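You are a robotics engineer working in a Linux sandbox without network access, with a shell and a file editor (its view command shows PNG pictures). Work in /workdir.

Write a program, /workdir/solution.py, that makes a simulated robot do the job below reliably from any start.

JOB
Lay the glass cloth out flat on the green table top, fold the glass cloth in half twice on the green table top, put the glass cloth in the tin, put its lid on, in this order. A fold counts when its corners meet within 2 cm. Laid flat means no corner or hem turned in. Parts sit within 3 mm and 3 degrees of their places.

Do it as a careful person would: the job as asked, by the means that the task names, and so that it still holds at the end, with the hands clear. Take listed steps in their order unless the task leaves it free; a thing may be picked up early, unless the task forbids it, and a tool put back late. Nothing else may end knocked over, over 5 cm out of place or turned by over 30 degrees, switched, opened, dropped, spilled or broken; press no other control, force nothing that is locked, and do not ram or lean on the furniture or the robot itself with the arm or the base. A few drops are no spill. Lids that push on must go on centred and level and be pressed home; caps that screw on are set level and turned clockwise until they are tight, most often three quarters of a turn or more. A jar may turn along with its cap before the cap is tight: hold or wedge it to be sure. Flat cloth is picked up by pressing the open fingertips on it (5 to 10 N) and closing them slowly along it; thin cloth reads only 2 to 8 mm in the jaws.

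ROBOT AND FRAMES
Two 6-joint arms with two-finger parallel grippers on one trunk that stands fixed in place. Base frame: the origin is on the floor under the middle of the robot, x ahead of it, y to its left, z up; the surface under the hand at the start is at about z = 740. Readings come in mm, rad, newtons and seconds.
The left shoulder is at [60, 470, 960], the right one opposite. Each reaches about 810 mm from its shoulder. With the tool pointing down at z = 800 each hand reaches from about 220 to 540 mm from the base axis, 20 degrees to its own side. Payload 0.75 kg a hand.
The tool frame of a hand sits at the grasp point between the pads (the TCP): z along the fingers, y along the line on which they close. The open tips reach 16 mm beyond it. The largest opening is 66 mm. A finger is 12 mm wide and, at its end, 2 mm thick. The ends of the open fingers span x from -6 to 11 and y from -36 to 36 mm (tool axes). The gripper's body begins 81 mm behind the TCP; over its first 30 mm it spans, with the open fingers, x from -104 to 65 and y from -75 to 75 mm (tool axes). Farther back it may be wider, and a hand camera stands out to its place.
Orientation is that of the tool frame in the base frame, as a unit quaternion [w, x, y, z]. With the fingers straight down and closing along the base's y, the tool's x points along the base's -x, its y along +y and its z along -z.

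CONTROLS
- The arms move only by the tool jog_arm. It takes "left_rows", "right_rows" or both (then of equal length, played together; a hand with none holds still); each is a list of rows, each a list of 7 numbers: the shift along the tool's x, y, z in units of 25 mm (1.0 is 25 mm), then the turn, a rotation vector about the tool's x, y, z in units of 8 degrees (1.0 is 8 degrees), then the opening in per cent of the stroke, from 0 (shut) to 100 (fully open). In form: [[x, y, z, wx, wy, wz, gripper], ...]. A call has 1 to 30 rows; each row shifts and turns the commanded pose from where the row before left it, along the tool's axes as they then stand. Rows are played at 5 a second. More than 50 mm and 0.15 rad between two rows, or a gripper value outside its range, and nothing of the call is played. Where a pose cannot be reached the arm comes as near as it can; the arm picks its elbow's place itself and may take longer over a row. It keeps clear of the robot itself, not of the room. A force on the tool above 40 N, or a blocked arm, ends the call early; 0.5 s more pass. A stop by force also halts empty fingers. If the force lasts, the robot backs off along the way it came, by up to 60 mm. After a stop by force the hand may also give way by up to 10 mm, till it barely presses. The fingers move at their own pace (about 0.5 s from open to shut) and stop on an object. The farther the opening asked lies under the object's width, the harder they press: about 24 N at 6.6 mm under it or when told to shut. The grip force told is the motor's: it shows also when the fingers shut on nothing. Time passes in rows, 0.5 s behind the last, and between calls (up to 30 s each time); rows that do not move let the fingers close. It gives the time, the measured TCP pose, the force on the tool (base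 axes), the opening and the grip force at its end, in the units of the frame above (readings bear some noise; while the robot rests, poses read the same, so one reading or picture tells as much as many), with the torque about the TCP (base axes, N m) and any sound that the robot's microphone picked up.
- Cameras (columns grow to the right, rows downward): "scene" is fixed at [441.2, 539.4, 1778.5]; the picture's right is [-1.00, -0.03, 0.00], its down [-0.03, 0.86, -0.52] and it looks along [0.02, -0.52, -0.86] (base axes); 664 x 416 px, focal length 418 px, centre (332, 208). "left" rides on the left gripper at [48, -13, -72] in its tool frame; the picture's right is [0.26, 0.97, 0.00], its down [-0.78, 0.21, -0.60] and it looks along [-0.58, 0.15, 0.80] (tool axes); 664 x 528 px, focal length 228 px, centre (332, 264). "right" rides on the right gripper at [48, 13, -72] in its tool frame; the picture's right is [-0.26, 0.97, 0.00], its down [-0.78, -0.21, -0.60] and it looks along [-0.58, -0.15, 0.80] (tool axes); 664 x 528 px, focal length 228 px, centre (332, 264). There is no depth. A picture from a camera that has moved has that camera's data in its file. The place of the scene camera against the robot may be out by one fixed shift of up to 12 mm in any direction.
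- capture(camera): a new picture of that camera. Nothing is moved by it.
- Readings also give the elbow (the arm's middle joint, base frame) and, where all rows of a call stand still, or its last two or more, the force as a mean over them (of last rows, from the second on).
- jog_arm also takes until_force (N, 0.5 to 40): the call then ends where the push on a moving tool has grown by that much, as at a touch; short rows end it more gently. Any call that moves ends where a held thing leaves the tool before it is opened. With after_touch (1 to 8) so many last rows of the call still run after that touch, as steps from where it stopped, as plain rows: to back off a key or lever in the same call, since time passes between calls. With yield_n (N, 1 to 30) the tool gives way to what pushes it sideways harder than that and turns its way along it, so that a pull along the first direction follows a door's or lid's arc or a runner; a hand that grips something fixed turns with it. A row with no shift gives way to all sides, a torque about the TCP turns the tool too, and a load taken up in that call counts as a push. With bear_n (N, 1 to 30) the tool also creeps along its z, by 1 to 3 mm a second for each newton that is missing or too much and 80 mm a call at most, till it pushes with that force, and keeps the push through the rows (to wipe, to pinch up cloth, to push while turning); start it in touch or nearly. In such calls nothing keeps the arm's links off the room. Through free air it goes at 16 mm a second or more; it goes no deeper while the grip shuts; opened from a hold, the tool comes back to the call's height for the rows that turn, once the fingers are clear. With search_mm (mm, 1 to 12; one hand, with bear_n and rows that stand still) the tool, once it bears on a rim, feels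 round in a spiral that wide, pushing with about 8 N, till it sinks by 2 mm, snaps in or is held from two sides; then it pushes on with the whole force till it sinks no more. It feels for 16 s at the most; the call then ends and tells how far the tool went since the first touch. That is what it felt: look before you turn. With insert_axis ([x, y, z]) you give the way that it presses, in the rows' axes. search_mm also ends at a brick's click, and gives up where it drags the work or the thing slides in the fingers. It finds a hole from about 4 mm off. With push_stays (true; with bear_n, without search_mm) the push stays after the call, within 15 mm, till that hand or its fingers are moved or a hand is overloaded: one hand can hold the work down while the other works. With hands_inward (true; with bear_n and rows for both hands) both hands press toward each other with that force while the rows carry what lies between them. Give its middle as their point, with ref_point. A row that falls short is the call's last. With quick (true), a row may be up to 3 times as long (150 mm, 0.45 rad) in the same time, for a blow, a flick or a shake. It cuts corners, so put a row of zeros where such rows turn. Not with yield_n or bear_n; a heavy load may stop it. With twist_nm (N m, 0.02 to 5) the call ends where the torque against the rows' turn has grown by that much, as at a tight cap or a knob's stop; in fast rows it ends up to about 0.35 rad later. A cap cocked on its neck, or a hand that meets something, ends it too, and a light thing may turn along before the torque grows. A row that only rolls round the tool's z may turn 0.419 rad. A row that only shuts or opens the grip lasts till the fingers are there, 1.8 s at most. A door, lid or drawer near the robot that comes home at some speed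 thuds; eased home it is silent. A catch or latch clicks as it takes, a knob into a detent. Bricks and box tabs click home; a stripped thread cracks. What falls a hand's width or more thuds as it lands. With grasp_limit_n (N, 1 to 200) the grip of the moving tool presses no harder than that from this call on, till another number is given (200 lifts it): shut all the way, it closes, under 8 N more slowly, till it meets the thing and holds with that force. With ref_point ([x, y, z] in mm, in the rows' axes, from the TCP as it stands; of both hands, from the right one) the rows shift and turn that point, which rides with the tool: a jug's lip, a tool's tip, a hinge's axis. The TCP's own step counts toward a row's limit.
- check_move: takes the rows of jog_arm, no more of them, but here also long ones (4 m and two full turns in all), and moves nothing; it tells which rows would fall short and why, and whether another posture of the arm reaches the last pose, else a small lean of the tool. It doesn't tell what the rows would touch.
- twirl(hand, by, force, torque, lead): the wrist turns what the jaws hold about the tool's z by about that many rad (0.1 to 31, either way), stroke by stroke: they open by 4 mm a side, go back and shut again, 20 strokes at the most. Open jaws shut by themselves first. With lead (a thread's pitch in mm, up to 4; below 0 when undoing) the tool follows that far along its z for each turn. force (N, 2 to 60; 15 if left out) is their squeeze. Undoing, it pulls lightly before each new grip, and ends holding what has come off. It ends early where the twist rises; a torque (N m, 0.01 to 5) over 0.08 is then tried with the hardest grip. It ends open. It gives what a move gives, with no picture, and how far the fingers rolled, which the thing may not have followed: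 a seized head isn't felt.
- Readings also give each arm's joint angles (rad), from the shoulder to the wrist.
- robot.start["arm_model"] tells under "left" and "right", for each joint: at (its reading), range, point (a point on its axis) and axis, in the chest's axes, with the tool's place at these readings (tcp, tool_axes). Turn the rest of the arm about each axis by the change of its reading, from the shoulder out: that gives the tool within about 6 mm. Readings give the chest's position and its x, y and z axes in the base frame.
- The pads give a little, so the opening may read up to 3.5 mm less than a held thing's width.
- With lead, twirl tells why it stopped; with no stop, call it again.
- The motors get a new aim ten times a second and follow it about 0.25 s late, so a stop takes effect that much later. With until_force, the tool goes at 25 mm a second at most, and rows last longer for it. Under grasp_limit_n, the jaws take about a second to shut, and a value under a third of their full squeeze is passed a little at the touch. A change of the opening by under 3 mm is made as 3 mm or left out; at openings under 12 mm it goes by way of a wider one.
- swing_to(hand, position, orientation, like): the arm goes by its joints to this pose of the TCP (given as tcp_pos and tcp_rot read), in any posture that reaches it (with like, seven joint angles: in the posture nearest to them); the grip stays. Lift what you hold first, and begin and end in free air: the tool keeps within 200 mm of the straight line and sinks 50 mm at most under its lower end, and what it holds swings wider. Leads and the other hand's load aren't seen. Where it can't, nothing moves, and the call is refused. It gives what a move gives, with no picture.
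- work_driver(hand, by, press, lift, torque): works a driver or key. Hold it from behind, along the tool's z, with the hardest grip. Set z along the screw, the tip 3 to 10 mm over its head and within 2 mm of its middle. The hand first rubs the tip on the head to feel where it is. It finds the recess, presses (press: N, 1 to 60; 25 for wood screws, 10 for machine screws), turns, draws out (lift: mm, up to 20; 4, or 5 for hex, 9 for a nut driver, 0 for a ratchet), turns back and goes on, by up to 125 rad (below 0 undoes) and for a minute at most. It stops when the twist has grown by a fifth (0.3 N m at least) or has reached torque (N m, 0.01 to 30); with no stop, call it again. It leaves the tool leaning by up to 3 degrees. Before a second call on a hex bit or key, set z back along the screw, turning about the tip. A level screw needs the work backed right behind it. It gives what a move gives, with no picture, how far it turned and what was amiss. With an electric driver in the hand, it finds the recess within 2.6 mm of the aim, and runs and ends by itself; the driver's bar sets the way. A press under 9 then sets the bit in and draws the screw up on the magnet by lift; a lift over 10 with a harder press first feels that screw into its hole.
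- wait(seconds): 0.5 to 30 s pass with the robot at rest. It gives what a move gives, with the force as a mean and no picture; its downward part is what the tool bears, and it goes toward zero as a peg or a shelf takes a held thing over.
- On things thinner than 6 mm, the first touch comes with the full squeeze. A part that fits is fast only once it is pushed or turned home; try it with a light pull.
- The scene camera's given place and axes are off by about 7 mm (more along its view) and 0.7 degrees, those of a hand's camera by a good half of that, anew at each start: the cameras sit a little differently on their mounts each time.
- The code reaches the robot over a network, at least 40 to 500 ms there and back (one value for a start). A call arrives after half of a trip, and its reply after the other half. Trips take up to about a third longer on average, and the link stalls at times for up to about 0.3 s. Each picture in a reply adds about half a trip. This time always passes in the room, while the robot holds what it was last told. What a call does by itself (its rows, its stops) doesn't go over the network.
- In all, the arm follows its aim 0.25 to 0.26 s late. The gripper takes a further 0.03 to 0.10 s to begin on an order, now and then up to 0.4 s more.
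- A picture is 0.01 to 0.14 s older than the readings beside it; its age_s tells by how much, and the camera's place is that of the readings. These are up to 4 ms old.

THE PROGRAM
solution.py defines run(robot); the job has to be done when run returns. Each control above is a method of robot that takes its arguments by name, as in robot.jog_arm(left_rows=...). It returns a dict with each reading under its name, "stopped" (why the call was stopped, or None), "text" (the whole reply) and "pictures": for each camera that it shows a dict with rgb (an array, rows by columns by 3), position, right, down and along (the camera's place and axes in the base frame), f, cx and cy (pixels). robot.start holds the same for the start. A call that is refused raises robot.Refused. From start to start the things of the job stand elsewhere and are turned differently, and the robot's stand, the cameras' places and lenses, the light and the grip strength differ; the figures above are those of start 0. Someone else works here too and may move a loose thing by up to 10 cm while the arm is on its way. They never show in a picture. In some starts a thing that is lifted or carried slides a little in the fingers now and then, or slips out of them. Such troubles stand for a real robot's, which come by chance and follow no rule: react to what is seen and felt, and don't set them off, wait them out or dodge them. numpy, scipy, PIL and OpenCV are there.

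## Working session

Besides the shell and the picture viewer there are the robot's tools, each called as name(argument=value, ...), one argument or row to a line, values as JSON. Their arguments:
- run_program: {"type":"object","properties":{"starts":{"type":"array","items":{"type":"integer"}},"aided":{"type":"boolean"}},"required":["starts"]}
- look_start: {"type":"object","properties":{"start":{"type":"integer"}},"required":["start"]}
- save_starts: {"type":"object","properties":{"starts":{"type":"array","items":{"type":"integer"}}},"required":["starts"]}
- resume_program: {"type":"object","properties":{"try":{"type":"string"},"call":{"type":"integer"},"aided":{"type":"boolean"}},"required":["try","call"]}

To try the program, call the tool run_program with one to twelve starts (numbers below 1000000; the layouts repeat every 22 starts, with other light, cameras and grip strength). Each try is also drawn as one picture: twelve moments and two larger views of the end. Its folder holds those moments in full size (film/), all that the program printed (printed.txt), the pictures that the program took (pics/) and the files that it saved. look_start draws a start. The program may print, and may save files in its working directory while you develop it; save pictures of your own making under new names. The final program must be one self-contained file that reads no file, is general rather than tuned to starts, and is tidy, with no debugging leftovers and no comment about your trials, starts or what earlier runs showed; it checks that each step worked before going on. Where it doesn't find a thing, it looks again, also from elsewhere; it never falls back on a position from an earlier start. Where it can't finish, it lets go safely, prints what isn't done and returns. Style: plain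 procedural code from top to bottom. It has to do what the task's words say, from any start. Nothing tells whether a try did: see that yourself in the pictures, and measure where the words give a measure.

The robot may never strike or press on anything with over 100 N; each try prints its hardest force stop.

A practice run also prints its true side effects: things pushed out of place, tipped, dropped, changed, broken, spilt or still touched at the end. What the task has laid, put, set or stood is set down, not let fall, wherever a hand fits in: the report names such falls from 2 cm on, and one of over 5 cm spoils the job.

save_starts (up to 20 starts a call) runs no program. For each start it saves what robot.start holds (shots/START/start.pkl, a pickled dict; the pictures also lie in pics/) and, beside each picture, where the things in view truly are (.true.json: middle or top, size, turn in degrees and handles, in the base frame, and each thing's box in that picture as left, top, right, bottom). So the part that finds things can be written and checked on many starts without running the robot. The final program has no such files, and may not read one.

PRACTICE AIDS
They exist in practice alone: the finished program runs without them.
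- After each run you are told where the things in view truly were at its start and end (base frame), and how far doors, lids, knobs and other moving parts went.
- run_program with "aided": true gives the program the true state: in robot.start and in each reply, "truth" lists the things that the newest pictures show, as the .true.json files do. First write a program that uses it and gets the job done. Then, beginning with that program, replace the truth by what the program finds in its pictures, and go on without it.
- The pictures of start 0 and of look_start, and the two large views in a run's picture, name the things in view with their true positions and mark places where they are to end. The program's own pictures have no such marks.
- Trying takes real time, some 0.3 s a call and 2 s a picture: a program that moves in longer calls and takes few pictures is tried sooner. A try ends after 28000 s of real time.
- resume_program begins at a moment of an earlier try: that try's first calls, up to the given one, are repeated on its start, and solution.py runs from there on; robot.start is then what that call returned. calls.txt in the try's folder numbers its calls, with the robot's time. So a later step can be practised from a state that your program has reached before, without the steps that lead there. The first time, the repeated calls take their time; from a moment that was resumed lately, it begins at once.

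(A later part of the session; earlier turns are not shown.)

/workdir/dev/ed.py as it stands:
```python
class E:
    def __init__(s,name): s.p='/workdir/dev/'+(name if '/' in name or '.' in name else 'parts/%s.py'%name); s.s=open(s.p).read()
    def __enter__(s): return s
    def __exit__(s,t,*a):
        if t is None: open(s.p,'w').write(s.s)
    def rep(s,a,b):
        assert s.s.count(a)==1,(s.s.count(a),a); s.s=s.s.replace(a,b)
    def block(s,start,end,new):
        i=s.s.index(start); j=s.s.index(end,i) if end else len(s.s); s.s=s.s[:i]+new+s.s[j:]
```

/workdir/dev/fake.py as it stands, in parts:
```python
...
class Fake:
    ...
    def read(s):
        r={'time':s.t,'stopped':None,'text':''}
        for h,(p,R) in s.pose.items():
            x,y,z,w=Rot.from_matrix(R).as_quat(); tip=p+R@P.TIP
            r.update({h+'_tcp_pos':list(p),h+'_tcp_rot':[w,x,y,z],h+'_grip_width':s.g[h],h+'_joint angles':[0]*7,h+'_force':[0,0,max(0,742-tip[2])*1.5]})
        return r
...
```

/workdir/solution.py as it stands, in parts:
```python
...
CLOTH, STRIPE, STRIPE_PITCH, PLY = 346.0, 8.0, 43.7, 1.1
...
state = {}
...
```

```bash
cd /workdir; python3 dev/w3.py 057; for s in 86 87 88 89 90 91 92 93 97 98 99 101; do echo "== $s"; grep -E "JUDGE|LOST|ROUND|REBITE|OFFSET|grips|stripes|PAIRS TIN" runs/057_start$s/log.txt | cut -c1-110 | awk '/ROUND/{printf "\n%s R%s a%s |", $1,$3,$6; next} {$1=""; printf "%s |", $0}'; echo; done
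```

```text
057:101 r n1 top 0 bot 3 | pair0  2 z  3  1 | g 3.6 taken z  9  8 | end upper [-4 15 16]     under [ 4 12 10]     hp 11 lp  2 max  22 xy  17
057:91 r n1 top 0 bot 3 | pair0  2 z  3  1 | g 4.0 taken z 21 11 | end upper [-7 13 18]     under [ 2  9 10]     hp 13 lp  2 max  23 xy  16
057:89 r n1 top 0 bot 3 | pair0  2 z  7  5 | g 2.50 taken z 36 26 | end upper [ 0  3 11]     under [8 4 9]        hp  8 lp  6 max  12 xy  10
057:90 r n1 top 0 bot 3 | pair0  2 z  2  1 | g 2.50 taken z 34 22 | end upper [ 0 -8 13]     under [ 16 -13  15]  hp 17 lp 13 max  25 xy  21
057:86 r n1 top 0 bot 3 | pair0  3 z  2  1 | g 3.2 taken z 14  9 | end upper [  4 -13  18]  under [17 -7 12]     hp 16 lp  5 max  22 xy  19
057:88 r n1 top 0 bot 3 | pair0  4 z 10  7 | g 2.30 taken z 30 21 | end upper [-6  1  7]     under [-1  1  4]     hp  6 lp  5 max  10 xy   8
057:98 r n1 top 0 bot 3 | pair0  4 z  7  5 | g 2.30 taken z 32 18 | end upper [-10   5   9]  under [ 2 -1 13]     hp 15 lp  7 max  15 xy  14
057:97 r n1 top 0 bot 3 | pair0  4 z 10  7 | g 2.80 taken z 32 20 | end upper [ 9 -6 10]     under [ 24 -11   5]  hp 17 lp  9 max  28 xy  27
057:92 r n1 top 0 bot 1 | pair0  5 z  6  4 | g 2.50 taken z 27 14 | end upper [-13   2  13]  under [ 4  2 19]     hp 19 lp 15 max  23 xy  19
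057:93 r n1 top 0 bot 3 | pair0  5 z  4  1 | g 2.30 taken z 22 15 | end upper [-9 -6 13]     under [-3 -1 13]     hp  8 lp 13 max  18 xy  13
057:87 r n1 top 0 bot 3 | pair0  7 z  9  2 | g 3.5 taken z 30  5 | end upper [ 18 -10  15]  under [25 -8  1]     hp 16 lp  4 max  28 xy  28
057:99 r n1 top 0 bot 1 | pair0 13 z 14  1 | g 2.50 taken z 31 15 | end upper [-9 -7 11]     under [ 7 -8  6]     hp 17 lp 10 max  17 xy  16
== 86

35.5 R0 a0.25 |
74.0 R0 a0.28 |
106.8 R0 a0.37 |
160.5 R0 a1.02 | grips (2.20 2.20) 342.8 |
199.0 R1 a0.53 | JUDGE 1 True 20.5 |
221.6 R1 a0.53 | JUDGE 1 True 19.6 |
322.2 R2 a0.28 | JUDGE 2 True 22.2 | stripes ((15.3 0.65) (9.3 0.66)) 8.0 12.9 L 190.1 353.2 | OFFSET 7.3 10.8 12.9 |
345.3 R2 a0.28 | JUDGE 2 True 22.0 | stripes ((18.1 0.63) (6.5 0.67)) 8.0 12.9 L 192.6 353.2 | OFFSET 10.1 8.0 12.9 | grips 5.7 | grips 3.1 | PAIRS TIN (6 20 26 26 27 30) | stripes ((18.0 0.57) (16.3 0.61)) 8.0 12.9 L 193.6 353.2 | TINOFFSET [10.0 17.8] ([174.5 193.6 189.7 175.1] [1.35 -2.79 18.3 4.5] [3.00 2.65 1.92 1.17]) | stripes ((18.0 0.57) (16.3 0.61)) 8.0 12.9 L 193.6 353.2 |
== 87

31.3 R0 a0.31 |
62.7 R0 a0.53 |
81.7 R0 a0.49 |
134.3 R0 a1.00 |
178.5 R0 a1.01 |
224.0 R0 a1.05 | grips (2.20 2.20) 333.8 |
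289.2 R1 a0.53 | JUDGE 1 True 6.4 |
309.8 R1 a0.54 | JUDGE 1 True 7.3 |
381.8 R2 a0.28 | JUDGE 2 True 28.0 | stripes ((6.6 0.65) (5.9 0.63)) 5.3 16.0 L 192.0 358.2 | OFFSET 1.34 7.4 16.0 |
400.4 R2 a0.28 |
== 88

32.1 R0 a0.25 |
66.9 R0 a0.32 | LOST stopped in row 5 (right hand): the held thing left the tool; the commanded pose is now the measured | LOST stopped in row 5 (right hand): the held thing left the tool; the commanded pose is now the measured |
148.9 R0 a0.99 |
195.3 R0 a1.06 | grips (2.30 2.30) 338.7 |
236.5 R1 a0.54 | JUDGE 1 True 11.4 |
254.9 R1 a0.54 | JUDGE 1 True 11.4 |
328.1 R2 a0.28 | JUDGE 2 True 10.0 | stripes ((12.1 0.63) (0.71 0.68)) 5.7 -3.0 L 180.4 356.4 | OFFSET 6.3 2.21 -3.0 |
348.7 R2 a0.28 | JUDGE 2 True 10.7 | stripes ((14.5 0.60) (3.5 0.70)) 5.7 -3.0 L 183.9 356.4 | OFFSET 8.8 5.0 -3.0 | grips 4.3 |
388.7 R2 a0.26 |
== 89

25.9 R0 a0.23 |
56.6 R0 a0.30 |
99.1 R0 a0.99 |
144.3 R0 a1.05 | grips (2.90 2.50) 341.2 |
181.0 R1 a0.53 | JUDGE 1 True 13.2 |
200.7 R1 a0.52 | JUDGE 1 True 13.2 |
280.2 R2 a0.28 | JUDGE 2 True 12.4 | stripes ((12.1 0.65) (-1.94 0.69)) 5.5 4.8 L 182.1 348.1 | OFFSET 6.6 -0.44 4.8 |
299.5 R2 a0.27 | JUDGE 2 True 12.4 | stripes ((14.3 0.64) (1.96 0.69)) 5.5 4.8 L 178.2 348.1 | OFFSET 8.8 3.5 4.8 | grips 6.5 | grips 5.9 | PAIRS TIN (5 8 8 11 15 19) | stripes ((13.4 0.63) (-0.04 0.67)) 5.5 4.8 L 178.4 348.1 | TINOFFSET [7.9 1.46] ([177.0 178.4 183.2 169.7] [1.07 2.10 4.0 2.97] [3.8 1.86 1.66 1.16]) | stripes ((13.4 0.63) (-0.04 0.67)) 5.5 4.8 L 178.4 348.1 |
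== 90
 LOST stopped in row 5 (left hand): the held thing left the tool; the commanded pose is now the measured |
76.9 R0 a0.31 |
115.2 R0 a0.46 |
176.8 R0 a0.99 |
221.3 R0 a1.05 |
269.8 R0 a1.05 | grips (2.40 2.80) 340.1 |
319.2 R1 a0.53 | JUDGE 1 True 25.4 |
340.8 R1 a0.53 | JUDGE 1 True 24.9 | REBITE right=10.2 |
439.0 R2 a0.27 |
== 91

46.9 R0 a0.27 |
97.7 R0 a1.05 | grips (2.30 2.30) 345.0 |
143.5 R1 a0.54 | JUDGE 1 True 8.5 |
164.5 R1 a0.56 | JUDGE 1 True 8.6 |
246.8 R2 a0.29 | JUDGE 2 False 23.4 |
291.8 R1 a0.64 |
351.8 R0 a0.92 |
395.3 R0 a1.04 |
== 92
 LOST stopped in row 6 (left hand): the held thing left the tool; the commanded pose is now the measured |
39.1 R0 a0.28 |
71.2 R0 a0.49 | LOST stopped in row 5 (right hand): the held thing left the tool; the commanded pose is now the measured |
131.7 R0 a0.77 | LOST stopped in row 6 (right hand): the held thing left the tool; the commanded pose is now the measured |
195.8 R0 a1.02 | grips (2.30 2.70) 333.7 |
233.5 R1 a0.53 | JUDGE 1 True 15.7 |
250.1 R1 a0.51 | JUDGE 1 True 15.7 |
315.2 R2 a0.27 | JUDGE 2 True 22.7 | stripes ((20.4 0.60) (5.8 0.63)) 5.0 5.0 L 186.9 343.8 | OFFSET 15.4 7.3 5.0 |
333.1 R2 a0.27 | JUDGE 2 True 21.8 | stripes ((19.6 0.55) (2.97 0.68)) 5.0 5.0 L 178.1 343.8 | OFFSET 14.6 4.5 5.0 | grips 4.4 |
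364.8 R2 a0.26 | JUDGE 2 True 24.8 | stripes ((17.5 0.51) (8.5 0.64)) 5.0 5.0 L 173.1 343.8 | OFFSET 12.5 10.0 5.0 |
381.4 R2 a0.26 | JUDGE 2 True 24.6 | stripes ((17.2 0.51) (8.2 0.64)) 5.0 5.0 L 174.6 343.8 | OFFSET 12.2 9.7 5.0 | grips 8.0 | grips 8.0 | PAIRS TIN (8 11 17 18 18 21) | stripes ((15.8 0.69) (6.8 0.64)) 5.0 5.0 L 167.4 343.8 | TINOFFSET [10.8 8.3] ([176.8 167.4 181.1 174.2] [1.23 0.91 1.35 4.9] [6.0 1.78 1.00 1.06]) | stripes ((15.8 0.69) (6.8 0.64)) 5.0 5.0 L 167.4 343.8 |
== 93

34.4 R0 a0.25 |
69.3 R0 a0.39 |
126.0 R0 a1.04 | grips (2.30 2.30) 341.3 |
178.3 R1 a0.53 | JUDGE 1 True 19.0 |
203.1 R1 a0.53 | JUDGE 1 True 19.3 |
289.2 R2 a0.28 | JUDGE 2 True 18.0 | stripes ((14.5 0.61) (6.7 0.71)) 5.6 -4.7 L 182.6 353.0 | OFFSET 8.9 8.2 -4.7 |
309.7 R2 a0.27 | JUDGE 2 True 18.0 | stripes ((17.3 0.62) (5.4 0.69)) 5.6 -4.7 L 181.0 353.0 | OFFSET 11.7 6.9 -4.7 | grips 6.5 | grips 6.5 | PAIRS TIN (9 13 13 14 21 25) | stripes ((-18.0 0.50) (9.2 0.68)) 5.6 -4.7 L 181.7 353.0 | TINOFFSET [20.2 10.7] ([174.9 181.7 187.3 158.2] [3.6 -0.48 7.7 6.5] [11.3 2.38 1.78 2.48]) | stripes ((-18.0 0.50) (9.2 0.68)) 5.6 -4.7 L 181.7 353.0 |
== 97

34.1 R0 a0.24 |
70.1 R0 a0.35 |
115.8 R0 a0.95 |
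157.8 R0 a1.02 |
211.5 R0 a1.07 | grips (2.20 2.20) 342.2 |
255.1 R1 a0.54 | JUDGE 1 True 20.6 |
278.4 R1 a0.55 | JUDGE 1 True 20.8 |
366.1 R2 a0.29 | JUDGE 2 True 27.6 | stripes ((16.1 0.64) (7.2 0.71)) 4.1 14.6 L 194.7 359.1 | OFFSET 12.0 8.7 14.6 |
391.0 R2 a0.28 |
== 98

35.8 R0 a0.25 |
78.3 R0 a0.39 |
135.9 R0 a0.94 |
184.8 R0 a1.05 | grips (2.30 2.30) 340.4 |
237.9 R1 a0.53 | JUDGE 1 True 17.0 |
262.2 R1 a0.53 | JUDGE 1 True 16.8 | LOST stopped in row 1 (right hand): the held thing left the tool; the commanded pose is now the measured |
365.4 R2 a0.27 | JUDGE 2 True 14.9 | stripes ((17.8 0.64) (-0.41 0.71)) 2.35 1.77 L 185.9 353.3 | OFFSET 15.4 1.09 1.77 |
388.5 R2 a0.27 |
== 99

36.2 R0 a0.21 |
65.3 R0 a0.26 |
110.8 R0 a0.98 |
156.2 R0 a1.02 |
203.2 R0 a0.91 |
247.3 R0 a1.05 | LOST stopped in row 5 (right hand): the held thing left the tool; the commanded pose is now the measured | grips (2.20 2.20) 333.8 |
299.3 R1 a0.53 | JUDGE 1 True 18.5 |
315.9 R1 a0.52 | JUDGE 1 True 19.6 | REBITE left=9.9 | REBITE left=9.9 |
379.7 R2 a0.28 | JUDGE 2 True 16.9 | stripes ((14.5 0.52) (9.3 0.67)) 5.0 9.2 L 184.4 349.2 | OFFSET 9.5 10.8 9.2 |
398.1 R2 a0.27 |
== 101

33.0 R0 a0.22 |
71.2 R0 a0.28 |
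122.5 R0 a1.04 | grips (2.20 2.20) 334.2 |
190.4 R1 a0.54 | JUDGE 1 True 9.5 |
211.6 R1 a0.54 | JUDGE 1 True 9.5 |
301.6 R2 a0.29 | JUDGE 2 False 22.5 | REBITE right=8.5 |
379.8 R1 a0.48 |
388.1 R1 a0.48 |
```

```bash
cd /workdir; for s in 86 87 88 89 90 92 93 97 98 99 101; do echo == $s; grep -E "ENDS (taken|laid|up|pressed|done)|stroke right|AIM" runs/057_start$s/log.txt | head -9 | sed 's/hp.*tip/tip/; s/) g .*/)/; s/left=.*//' | cut -c1-130; done; python3 dev/f3.py 057
```

```text
== 86
266.2 ENDS taken r top (-1 9 8) (-2 -3 3) low (318 31 13) (324 36 -5) tip (0 0 0) ref (297 -58 746)
283.1 ENDS laid r top (-38 -4 26) (-41 -16 24) low (-4 -2 20) (4 2 1) tip (-38 -13 17) ref (428 -73 740)
283.1 AIM 40.1 
286.9 ENDS up r top (-56 -5 21) (-60 -13 7) low (-4 -2 19) (4 2 1) tip (-9 -13 56) ref (428 -73 740)
296.0 ENDS pressed r top (-56 -4 21) (-60 -14 7) low (-4 -2 19) (4 2 1) tip (-93 -15 1) ref (428 -74 740)
296.0 stroke right 95.4 -4.4
309.8 ENDS pressed r top (16 -8 13) (0 -16 20) low (0 0 5) (0 0 1) tip (-51 -25 1) ref (420 -86 740)
309.8 stroke right 71.4 12.9
315.7 ENDS done r top (18 -7 12) (4 -13 18) low (0 0 6) (0 0 1) tip (-20 11 82) ref (408 -93 740)
== 87
334.5 ENDS taken r top (1 9 0) (2 9 25) low (318 34 7) (315 33 3) tip (0 0 0) ref (296 -66 745)
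351.0 ENDS laid r top (-38 -6 16) (-25 -2 36) low (2 0 12) (-2 0 9) tip (-39 -14 16) ref (440 -66 740)
351.0 AIM 37.7 
354.2 ENDS up r top (-1 -9 20) (14 -6 2) low (2 0 7) (-2 0 4) tip (-11 -13 53) ref (442 -66 740)
360.7 ENDS pressed r top (-1 -9 21) (14 -6 1) low (2 0 6) (-2 0 4) tip (-91 -17 4) ref (442 -66 740)
360.7 stroke right 104.1 9.5
371.3 ENDS pressed r top (12 -14 20) (26 -12 1) low (2 0 6) (-2 0 3) tip (-47 -24 4) ref (430 -74 740)
371.3 stroke right 68.5 16.0
376.0 ENDS done r top (18 -10 15) (26 -8 1) low (2 1 5) (-2 -1 3) tip (-13 7 79) ref (416 -86 740)
== 88
286.2 ENDS taken r top (-3 11 26) (-5 2 17) low (319 34 7) (323 37 -3) tip (0 0 0) ref (296 -84 744)
300.4 ENDS laid r top (-22 -2 37) (-28 -10 33) low (-2 -1 11) (2 1 1) tip (-33 -12 16) ref (433 -98 740)
300.4 AIM 38.4 
303.4 ENDS up r top (-1 2 5) (-8 -1 7) low (-2 0 3) (2 0 1) tip (-9 -9 48) ref (434 -99 740)
308.7 ENDS pressed r top (-2 2 5) (-8 -1 7) low (-2 0 3) (2 0 1) tip (-93 -14 5) ref (434 -98 740)
308.7 stroke right 97.7 -3.0
317.7 ENDS pressed r top (-2 2 6) (-6 1 9) low (-2 0 4) (2 0 1) tip (-52 -18 5) ref (426 -103 740)
317.7 stroke right 56.8 -3.0
322.3 ENDS done r top (-1 2 4) (-6 2 7) low (-2 0 3) (2 0 1) tip (-25 17 75) ref (416 -110 740)
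== 89
235.3 ENDS taken r top (-5 12 19) (-3 14 29) low (314 35 7) (317 33 -6) tip (0 0 0) ref (303 -61 747)
248.2 ENDS laid r top (-30 -3 36) (-24 -2 42) low (-1 1 14) (1 -1 1) tip (-34 -17 17) ref (431 -79 740)
248.2 AIM 38.9 
251.0 ENDS up r top (-4 2 12) (10 2 10) low (0 2 8) (0 -2 1) tip (-7 -17 57) ref (432 -80 740)
258.6 ENDS pressed r top (-4 2 12) (10 2 10) low (0 1 8) (0 -1 1) tip (-90 -18 3) ref (432 -80 740)
258.6 stroke right 55.3 -43.1
269.8 ENDS pressed r top (0 2 11) (10 2 9) low (0 1 7) (0 -1 1) tip (-45 -20 3) ref (422 -82 740)
269.8 stroke right 61.3 4.8
274.5 ENDS done r top (0 4 11) (8 4 9) low (0 0 7) (0 0 1) tip (-17 19 85) ref (412 -86 740)
== 90
383.4 ENDS taken r top (-2 7 25) (-1 12 13) low (310 23 14) (320 33 -7) tip (0 0 0) ref (299 -57 749)
401.7 ENDS laid r top (-18 -6 37) (-26 -2 28) low (-8 -6 23) (8 6 3) tip (-32 -15 18) ref (418 -68 740)
401.7 AIM 35.9 
405.5 ENDS up r top (13 -16 14) (-2 -8 13) low (-1 0 13) (1 0 1) tip (-6 -18 61) ref (424 -74 740)
413.5 ENDS pressed r top (13 -16 14) (-2 -8 13) low (-1 0 13) (1 0 1) tip (-90 -27 5) ref (424 -74 740)
413.5 stroke right 102.6 6.5
426.1 ENDS pressed r top (14 -14 15) (-1 -8 14) low (-1 0 14) (1 0 1) tip (-48 -39 3) ref (414 -90 740)
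426.1 stroke right 63.1 6.0
432.4 ENDS done r top (16 -13 15) (0 -8 13) low (-1 -1 14) (1 1 1) tip (-24 -1 84) ref (401 -98 740)
== 92
276.1 ENDS taken r top (0 11 11) (1 9 24) low (320 41 -2) (308 31 0) tip (0 0 0) ref (304 -51 743)
289.7 ENDS laid r top (-31 -6 24) (-23 -4 33) low (6 4 1) (-6 -4 2) tip (-35 -17 17) ref (433 -64 740)
289.7 AIM 38.8 
292.5 ENDS up r top (-22 2 10) (5 0 20) low (6 4 1) (-6 -4 2) tip (-9 -10 46) ref (433 -64 740)
297.3 ENDS pressed r top (-22 0 10) (6 0 20) low (6 4 1) (-6 -4 2) tip (-90 -19 4) ref (433 -64 740)
297.3 stroke right 103.5 4.9
305.6 ENDS pressed r top (-12 2 14) (6 0 19) low (6 4 1) (-6 -4 2) tip (-51 -24 3) ref (425 -70 740)
305.6 stroke right 62.0 5.0
309.8 ENDS done r top (-14 2 13) (4 2 19) low (6 5 1) (-6 -5 2) tip (-22 11 72) ref (412 -80 740)
== 93
232.3 ENDS taken r top (2 1 7) (3 13 14) low (319 17 9) (323 27 -7) tip (0 0 0) ref (308 -60 748)
252.4 ENDS laid r top (-32 -10 25) (-28 2 28) low (-2 -4 17) (2 4 1) tip (-38 -10 18) ref (454 -74 740)
252.4 AIM 35.0 
255.9 ENDS up r top (-11 -8 15) (-4 0 16) low (-2 -4 16) (2 4 1) tip (-7 -10 59) ref (454 -75 740)
265.0 ENDS pressed r top (-11 -8 15) (-4 0 16) low (-2 -4 16) (2 4 1) tip (-95 -15 3) ref (454 -75 740)
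265.0 stroke right 94.7 -2.50
277.0 ENDS pressed r top (-11 -7 13) (-4 -1 14) low (-1 -3 14) (1 3 1) tip (-51 -29 3) ref (441 -91 740)
277.0 stroke right 52.1 -4.7
282.7 ENDS done r top (-10 -6 13) (-4 -1 13) low (0 -3 13) (0 3 1) tip (-33 10 84) ref (428 -96 740)
== 97
309.0 ENDS taken r top (0 8 11) (1 10 23) low (318 15 12) (322 19 -8) tip (0 0 0) ref (297 -93 749)
329.9 ENDS laid r top (-32 -4 29) (-26 -1 37) low (-2 -1 22) (2 1 1) tip (-40 -12 18) ref (430 -89 740)
329.9 AIM 40.4 
333.6 ENDS up r top (-18 -1 19) (24 -12 10) low (0 -1 18) (0 1 1) tip (-13 -12 56) ref (432 -90 740)
341.1 ENDS pressed r top (-18 0 19) (24 -12 10) low (0 -2 18) (0 2 1) tip (-91 -19 6) ref (432 -90 740)
341.1 stroke right 101.3 6.9
353.4 ENDS pressed r top (10 -8 10) (26 -12 6) low (0 0 10) (0 0 1) tip (-50 -19 6) ref (424 -92 740)
353.4 stroke right 68.4 14.6
359.5 ENDS done r top (10 -6 10) (24 -11 5) low (0 0 10) (0 0 1) tip (-22 26 84) ref (414 -92 740)
== 98
303.8 ENDS taken r top (2 18 26) (3 20 12) low (323 24 11) (327 28 -5) tip (0 0 0) ref (300 -65 746)
323.2 ENDS laid r top (-22 2 39) (-29 2 29) low (-2 -2 18) (2 2 1) tip (-40 -17 18) ref (434 -82 740)
323.2 AIM 39.7 
327.3 ENDS up r top (2 -2 14) (-12 3 10) low (0 0 9) (0 0 1) tip (-16 -16 55) ref (436 -85 740)
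335.6 ENDS pressed r top (2 -2 14) (-12 4 10) low (0 0 8) (0 0 1) tip (-98 -25 5) ref (436 -84 740)
335.6 stroke right 41.4 -57.5
349.2 ENDS pressed r top (2 -2 14) (-12 4 9) low (0 0 7) (0 0 1) tip (-57 -21 5) ref (432 -84 740)
349.2 stroke right 59.8 1.77
356.1 ENDS done r top (2 -1 13) (-10 5 9) low (0 0 8) (0 0 1) tip (-28 19 81) ref (420 -91 740)
== 99
340.7 ENDS taken r top (1 6 10) (2 5 26) low (326 28 -4) (315 25 12) tip (0 0 0) ref (302 -64 745)
354.0 ENDS laid r top (-35 -4 23) (-26 -1 33) low (6 1 2) (-6 -1 17) tip (-41 -14 15) ref (436 -69 740)
354.0 AIM 39.4 
356.6 ENDS up r top (-15 -4 14) (7 -8 11) low (5 2 1) (-5 -2 15) tip (-16 -8 46) ref (437 -70 740)
361.4 ENDS pressed r top (-14 -4 13) (8 -8 10) low (4 2 2) (-4 -2 15) tip (-98 -19 6) ref (438 -68 740)
361.4 stroke right 102.9 3.3
369.7 ENDS pressed r top (-10 -6 13) (6 -8 8) low (2 2 1) (-2 -2 13) tip (-61 -31 6) ref (430 -82 740)
369.7 stroke right 68.0 9.2
374.1 ENDS done r top (-9 -7 11) (7 -8 6) low (2 1 1) (-2 -1 10) tip (-31 3 72) ref (415 -96 740)
== 101
246.6 ENDS taken r top (-2 14 2) (-1 14 1) low (319 37 3) (322 36 -6) tip (0 0 0) ref (297 -70 747)
264.2 ENDS laid r top (-36 10 20) (-36 10 19) low (-2 0 12) (2 0 1) tip (-39 -4 19) ref (440 -78 740)
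264.2 AIM 37.8 
267.9 ENDS up r top (-8 12 16) (-20 -2 25) low (-1 0 9) (1 0 1) tip (-9 0 54) ref (441 -78 740)
275.8 ENDS pressed r top (-7 12 15) (-19 -2 23) low (0 0 5) (0 0 1) tip (-92 -4 7) ref (442 -78 740)
275.8 stroke right 96.9 2.18
288.9 ENDS pressed r top (2 11 15) (-10 13 20) low (0 1 4) (0 -1 1) tip (-52 -7 5) ref (438 -82 740)
288.9 stroke right 64.9 11.1
295.1 ENDS done r top (4 12 10) (-4 15 16) low (0 1 2) (0 -1 1) tip (-17 28 82) ref (426 -90 740)
057 86  199.0  L d(far-near)   -2   -2  -1 |  3|  R d(far-near)   -5   -6 -19 | 21| g  (2.20 2.20) 342.8   st -2.50 -11.0 2.50 1.50 | miss 10.1 8.8 9.0 1.83
057 87  289.2  L d(far-near)    2    1  -6 |  6|  R d(far-near)    2    4  -4 |  6| g  (2.20 2.20) 333.8 E  st 0.50 15.5 -3.5 -2.50 | miss -2.57 3.3 6.6 6.4
057 88  236.5  L d(far-near)    0   -2  -2 |  3|  R d(far-near)   -2   -5 -10 | 11| g  (2.30 2.30) 338.7   st 0.50 3.5 2.00 1.00 | miss 7.4 1.99 0.76 7.1
057 89  181.0  L d(far-near)   -1    0  -2 |  2|  R d(far-near)    1   -2 -13 | 13| g  (2.90 2.50) 341.2   st -2.00 -5.0 2.50 2.00 | miss 5.2 1.87 2.74 4.6
057 90  319.2  L d(far-near)   -1   -2  -1 |  2|  R d(far-near)   -9  -11 -21 | 25| g  (2.40 2.80) 340.1   st -0.50 -0.50 2.50 2.00 | miss 3.1 15.7 3.4 10.2
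057 91  143.5  L d(far-near)    0    0  -2 |  2|  R d(far-near)    2   -2  -8 |  8| g  (2.30 2.30) 345.0   st -0.50 4.0 -1.50 -2.00 | miss 4.7 1.05 3.5 3.8
057 92  233.5  L d(far-near)    1   -5  -3 |  6|  R d(far-near)  -10  -12  -2 | 16| g  (2.30 2.70) 333.7   st -1.00 -7.0 1.00 0.50 | miss 2.48 8.7 4.2 5.5
057 93  178.3  L d(far-near)    4    2  -3 |  5|  R d(far-near)   -9   -5 -16 | 19| g  (2.30 2.30) 341.3   st -3.00 3.00 2.50 0.50 | miss 6.4 6.2 8.6 5.5
057 97  255.1  L d(far-near)    0   -2  -3 |  4|  R d(far-near)   -4   -3 -20 | 21| g  (2.20 2.20) 342.2   st -3.5 0.00 1.00 1.00 | miss 0.08 8.1 6.7 10.8
057 98  237.9  L d(far-near)   -1   -2  -1 |  2|  R d(far-near)   -4   -4 -16 | 17| g  (2.30 2.30) 340.4   st 7.5 3.00 2.50 -1.50 | miss 3.8 7.3 2.70 7.3
057 99  299.3  L d(far-near)    1    2 -14 | 14|  R d(far-near)   -4  -10 -15 | 18| g  (2.20 2.20) 333.8 E  st 1.00 1.00 13.5 -1.50 | miss 8.6 7.5 3.1 8.9
057 10  190.4  L d(far-near)    0    0  -2 |  2|  R d(far-near)    1   -3  -9 | 10| g  (2.20 2.20) 334.2 E  st 1.00 0.00 13.5 1.00 | miss 8.2 -0.08 6.4 7.7
```

```bash
cd /workdir; cat > /tmp/z6.py <<'E'
import re,glob,numpy as np
rows=[]
for d in sorted(glob.glob('/workdir/runs/05[4567]_start*')):
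    L=open(d+'/log.txt').read().split('\n'); cur={}; first=False
    for i,l in enumerate(L):
        if ' ENDS done ' in l:
            m=re.search(r'max (\d+) xy (\d+)',l); cur={'max':int(m[1]),'xy':int(m[2]),'h':l.split()[3]}; first=True
        m=re.search(r' strip ([\d.]+)',l)
        if m: ln=float(m[1])
        if first and 'folded?' in l:
            first=False; off=[x for x in L[i:i+8] if ' OFFSET' in x]; j=[x for x in L[i:i+8] if 'JUDGE' in x]
            v=re.findall(r'\[(.*?)\]',l)
            if len(v)==3:
                s,mi,b=[np.array(x.split(),float) for x in v]
                rows.append((cur['max'],cur['xy'],d[-11:],cur['h'],j[0].split()[3] if j else '', 'dL %.0f'%(s[3 if cur['h']=='l' else 1]-ln/2),s.round(),mi.round(),b.round(),off[0].split('OFFSET')[1] if off else ''))
for r in sorted(rows,key=lambda r:r[:2]): print(*r)
E
python3 /tmp/z6.py; grep -n "^CLOTH\|^PLY" dev/parts/p1.py; awk '$1>246' runs/057_start91/log.txt | grep -E "options|span|lay|TRUE survey|folded|flat|SLIP" | cut -c1-170;  awk '$1>301' runs/057_start101/log.txt | grep -E "options|span|lay|TRUE survey|folded|flat|SLIP|EMPTY" | cut -c1-170
```

```text
9 4 056_start90 r True dL 3 [178. 181. 180. 186.] [ 6.  6.  4. 14.] [2. 2. 2. 1.]  2.36 -4.6 2.73
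10 8 057_start88 r True dL 2 [182. 180. 185. 183.] [5. 2. 4. 4.] [2. 1. 1. 2.]  6.3 2.21 -3.0
12 10 057_start89 r True dL 8 [182. 182. 181. 185.] [ 6.  6.  2. 16.] [2. 2. 2. 1.]  6.6 -0.44 4.8
12 11 054_start44 l True dL 6 [183. 179. 190. 183.] [8. 4. 5. 5.] [2. 1. 1. 1.]  5.0 7.8 6.1
15 14 057_start98 r True dL 9 [180. 186. 181. 178.] [3. 7. 6. 5.] [2. 1. 2. 1.]  15.4 1.09 1.77
16 8 055_start79 l True dL 6 [180. 182. 186. 185.] [6. 6. 8. 6.] [1. 1. 1. 1.]  4.7 2.64 6.0
16 9 56_start101 r True dL 5 [182. 184. 191. 190.] [ 4.  5.  8. 16.] [2. 1. 1. 1.]  2.14 2.13 13.9
16 14 055_start75 l True dL 8 [181. 180. 182. 183.] [5. 4. 2. 4.] [2. 1. 2. 1.]  6.5 7.9 4.8
17 6 054_start42 l True dL 7 [179. 179. 180. 184.] [8. 4. 3. 4.] [2. 1. 2. 1.]  3.4 2.89 8.1
17 16 057_start99 r True dL 10 [181. 184. 185. 178.] [3. 4. 6. 4.] [1. 1. 2. 1.]  9.5 10.8 9.2
18 13 057_start93 r True dL 6 [184. 183. 182. 181.] [4. 6. 4. 3.] [2. 1. 1. 1.]  8.9 8.2 -4.7
18 15 055_start72 l True dL 7 [173. 183. 179. 184.] [6. 3. 5. 3.] [1. 1. 2. 1.]  5.3 11.6 5.2
18 17 056_start92 r True dL 9 [180. 185. 178. 180.] [4. 6. 6. 2.] [1. 1. 2. 1.]  12.3 0.66 0.35
18 18 056_start98 r True dL 10 [181. 185. 182. 180.] [4. 5. 5. 5.] [2. 2. 3. 1.]  14.9 4.0 -0.13
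20 9 054_start46 l True dL 5 [180. 182. 178. 179.] [4. 4. 5. 2.] [2. 1. 3. 1.]  6.7 -0.81 6.1
20 9 055_start73 r True dL 9 [184. 188. 183. 190.] [ 7.  7.  9. 14.] [2. 1. 2. 1.]  7.6 1.83 21.0
20 20 055_start76 l True dL 16 [181. 177. 181. 190.] [7. 4. 1. 6.] [1. 1. 2. 1.]  16.3 2.36 8.6
21 18 054_start43 l True dL 12 [180. 181. 178. 188.] [ 2.  9.  7. 11.] [1. 2. 3. 1.]  8.8 9.3 15.6
21 18 056_start86 r True dL 12 [183. 188. 194. 185.] [ 6.  1. 13. 17.] [4. 1. 3. 7.]  6.6 5.7 13.5
22 17 055_start83 l False dL 17 [177. 180. 176. 195.] [10.  4.  5. 16.] [2. 1. 3. 1.] 
22 17 57_start101 r False dL 6 [181. 186. 199. 190.] [ 5.  3. 11. 23.] [2. 2. 9. 1.] 
22 19 057_start86 r True dL 14 [182. 190. 184. 185.] [ 8.  2. 16.  6.] [4. 1. 3. 1.]  7.3 10.8 12.9
23 16 057_start91 r False dL 0 [186. 180. 199. 185.] [ 6.  2.  7. 16.] [3. 2. 2. 1.] 
23 19 055_start74 r True dL 8 [174. 183. 173. 186.] [5. 6. 9. 6.] [1. 1. 1. 2.]  9.6 9.3 14.5
23 19 057_start92 r True dL 15 [178. 187. 176. 180.] [2. 5. 5. 2.] [1. 1. 2. 1.]  15.4 7.3 5.0
25 23 055_start84 l True dL 15 [177. 180. 186. 186.] [ 3.  6.  2. 10.] [3. 2. 2. 1.]  inf inf 4.4
25 25 055_start85 l True dL 8 [178. 184. 184. 186.] [ 4.  5.  5. 11.] [1. 1. 2. 2.]  0.88 7.7 21.7
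27 26 056_start93 r True dL 11 [183. 187. 192. 184.] [ 5.  5. 16.  8.] [1. 3. 3. 2.]  inf inf 6.4
28 27 057_start97 r True dL 15 [185. 195. 190. 182.] [ 5.  8. 11.  7.] [1. 3. 2. 2.]  12.0 8.7 14.6
28 28 057_start87 r True dL 13 [182. 192. 183. 187.] [3. 5. 9. 9.] [2. 1. 4. 1.]  1.34 7.4 16.0
29 29 054_start45 l True dL 13 [181. 180. 179. 189.] [ 6.  4.  3. 16.] [1. 1. 4. 1.]  12.8 14.2 15.1
30 30 055_start78 l False dL 9 [177. 182. 194. 188.] [ 6.  3.  8. 19.] [1. 1. 1. 5.] 
33 31 054_start58 l True dL 14 [174. 183. 191. 182.] [ 3.  4.  8. 15.] [2. 2. 3. 6.]  14.3 6.7 4.7
34 32 055_start77 l False dL 20 [162. 179. 198. 197.] [ 7.  2. 14. 19.] [2. 3. 3. 4.] 
47 43 054_start57 l False dL 27 [175. 184. 189. 198.] [ 6.  3. 21.  9.] [ 1.  1. 12.  3.] 
47 46 054_start49 r True dL -15 [184. 162. 181. 149.] [ 2. 15.  6.  4.] [6. 1. 2. 1.]  inf inf 2.91
89 89 056_start89 r True dL 14 [181. 187. 180. 180.] [ 4.  5.  8. 16.] [ 1.  1. 14.  1.]  0.18 5.5 10.1
94 93 056_start97 r False dL 9 [185. 188. 188. 184.] [ 2.  4.  3. 21.] [ 2.  1. 10.  1.] 
121 121 056_start87 r False dL 19 [180. 197. 182. 171.] [ 3.  4. 11.  9.] [2. 4. 6. 1.] 
36:CLOTH, STRIPE, STRIPE_PITCH, PLY = 346.0, 8.0, 43.7, 1.1
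246.8 TRUE survey open 0.26 top 762.0 ((427 -86 750) (424 -78 742) (425 -76 741) (417 -90 758))
246.8 folded? ([185.8 180.2 199.2 184.6] [5.7 2.33 6.6 15.6] [2.55 1.85 1.54 1.11])
246.8 flat? ()
246.8 flat? ()
246.8 options ((-56.0 [428.4 83.6] [429.2 -90.9]) (-54.1 [412.9 100.6] [429.2 -90.9]) (24.0 [251.0 -90.5] [429.2 -90.9]))
274.9 span 136.9 125.5 11.4
276.0 span 160.9 136.4 24.5
276.0 lay 700.0 268.0
291.8 TRUE survey open 0.60 top 774.0 ((418 54 749) (550 143 761) (553 -164 741) (279 -96 748))
291.8 flat? ()
291.8 flat? ()
291.8 options ((-59.0 [260.9 -133.0] [550.1 -172.4]) (-55.9 [550.1 -172.4] [260.9 -133.0]) (9.4 [575.6 106.2] [550.1 -172.4]))
328.5 span 229.2 216.7 12.6
329.5 span 253.2 236.5 16.7
329.5 lay 700.0 268.0
351.8 TRUE survey open 0.85 top 769.0 ((550 229 764) (601 -99 741) (247 -124 741) (305 177 741))
351.8 flat? ()
351.8 flat? ()
351.8 options ((10.7 [553.9 225.9] [595.5 -109.4]) (26.5 [595.5 -109.4] [246.5 -132.0]) (28.0 [246.5 -132.0] [595.5 -109.4]))
378.5 span 283.0 268.6 14.4
378.5 lay 169.3 610.0
395.3 TRUE survey open 0.97 top 754.0 ((607 180 753) (622 -164 741) (270 -184 741) (268 159 741))
301.6 TRUE survey open 0.27 top 763.0 ((430 -102 750) (425 -91 742) (426 -89 741) (421 -105 756))
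301.6 folded? ([181.0 185.8 199.0 190.1] [5.0 3.1 11.0 23.3] [1.72 1.87 8.7 1.03])
301.6 flat? ()
301.6 flat? ()
301.6 options ((-46.2 [435.7 51.5] [433.8 -107.0]) (-45.3 [409.8 82.0] [433.8 -107.0]) (27.3 [433.8 -107.0] [255.9 -108.1]))
339.5 EMPTY (left) left=-0.04 right=0.04
360.5 span 114.2 109.8 4.4
361.8 span 138.2 117.1 21.1
361.8 lay 680.0 268.0
379.8 TRUE survey open 0.45 top 775.0 ((334 96 750) (557 -55 755) (544 -77 741) (278 -112 747))
379.8 flat? ()
379.8 flat? ()
379.8 options ((-67.7 [560.7 -57.1] [238.8 -109.7]) (-64.0 [238.8 -109.7] [560.7 -57.1]) (-35.7 [540.7 -88.3] [238.8 -109.7]))
388.1 TRUE survey open 0.45 top 775.0 ((334 96 750) (557 -55 755) (544 -77 741) (278 -112 747))
```

```bash
cd /workdir; cat dev/build.sh; wc -l dev/parts/*; grep -n "def folded_corners" -A60 dev/parts/p6*
```

```text
#!/bin/bash
# build.sh [final|extra.py]
cd /workdir
if [ "$1" = final ]; then cat dev/parts/p*.py | grep -v '#D$' > solution.py
else cat dev/parts/p*.py dev/dbg.py $1 > solution.py; fi
cp solution.py dev/sol.py; python3 -c "import ast;ast.parse(open('solution.py').read())"
   409 dev/parts/p1.py
   250 dev/parts/p2.py
   133 dev/parts/p3.py
   178 dev/parts/p4.py
   667 dev/parts/p5.py
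   260 dev/parts/p6.py
   226 dev/parts/p7.py
   102 dev/parts/p9.py
  2225 total
244:def folded_corners(view):
245-    """The corners of the folded cloth, beginning with those of its spine, or None if its layers are astray.
246-
247-    It is a rectangle of the right size only if its layers lie on each other. Once both folds are made,
248-    pinching may dent its spine.
249-    """
250-    dent = 16 * (state["done"] == 2)
251-    if state["folds"] == 1:
252-        _, (length, width), angle = cv2.minAreaRect(view["outline"].astype(np.float32))
253-        state["spine"] += wrapped(angle + 90 * (length > width) - state["spine"], 180)
254-    corners = rectangle(view, state["spine"] + 180)
255-    note("folded?", corners and [np.array([c[k] for c in corners]) for k in ("side", "missing", "bend")])  #D
256-    if not corners or not all(-32 - dent < corner["side"] - side < 23 and corner["missing"] < 19 + dent / 2
257-                              for corner, side in zip(corners, (CLOTH / state["folds"], CLOTH / 2) * 2)):
258-        return None
259-    state["spine"] = bearing(corners[2]["place"] - corners[3]["place"]) - 90
260-    return corners
```

```bash
cd /workdir; PYTHONPATH=dev python3 - <<'E'
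from ed import E
with E('p6') as e:
    e.rep('''    if not corners or not all(-32 - dent < corner["side"] - side < 23 and corner["missing"] < 19 + dent / 2
                              for corner, side in zip(corners, (CLOTH / state["folds"], CLOTH / 2) * 2)):
''','''    slack = 4 * (state["folds"] == 2)
    if not corners or not all(-32 - dent < corner["side"] - side < 23 + slack
                              and corner["missing"] < 19 + slack + dent / 2
                              for corner, side in zip(corners, (CLOTH / state["folds"], CLOTH / 2) * 2)):
''')
E
dev/build.sh; (cd /tmp; timeout 100 python3 /workdir/dev/t9.py -35 | tail -5); dev/build.sh final; wc -l solution.py; grep -n "note(\|#D\|truth\|DEBUG\|open(" solution.py; awk 'length>120' solution.py | wc -l; python3 -m pyflakes solution.py 2>&1 | head
```

```text
padslid  t 120 gap 24 bad 0  (407 -104 830) hd -54 tl 30 ro 0 | (150 -200 930) hd 70 tl -0 ro 0
pinch    t 140 gap 63 bad 0  (150 200 930) hd -70 tl -0 ro 0 | (410 -137 754) hd 0 tl 0 ro 5
end      t 146 gap 276 bad 0  (150 200 930) hd -70 tl -0 ro 0 | (410 -432 756) hd -0 tl -0 ro 0
True
tin      t 150 gap 479 bad 0  (150 200 930) hd -70 tl -0 ro 0 | (410 -432 840) hd -0 tl -0 ro 0
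2155 solution.py
1720:def brush_open(hem, outward, insets):
1756:    brush_open(holding(middle - 36 * direction(lie), lie, span - 6, 0), -1, [53])
1810:    state["overshoot"] = brush_open(short_of(*end, span - 4, 0, 0, inset=17), 1, [95, 55]) or 0.0
7
python3.13: No module named pyflakes
```

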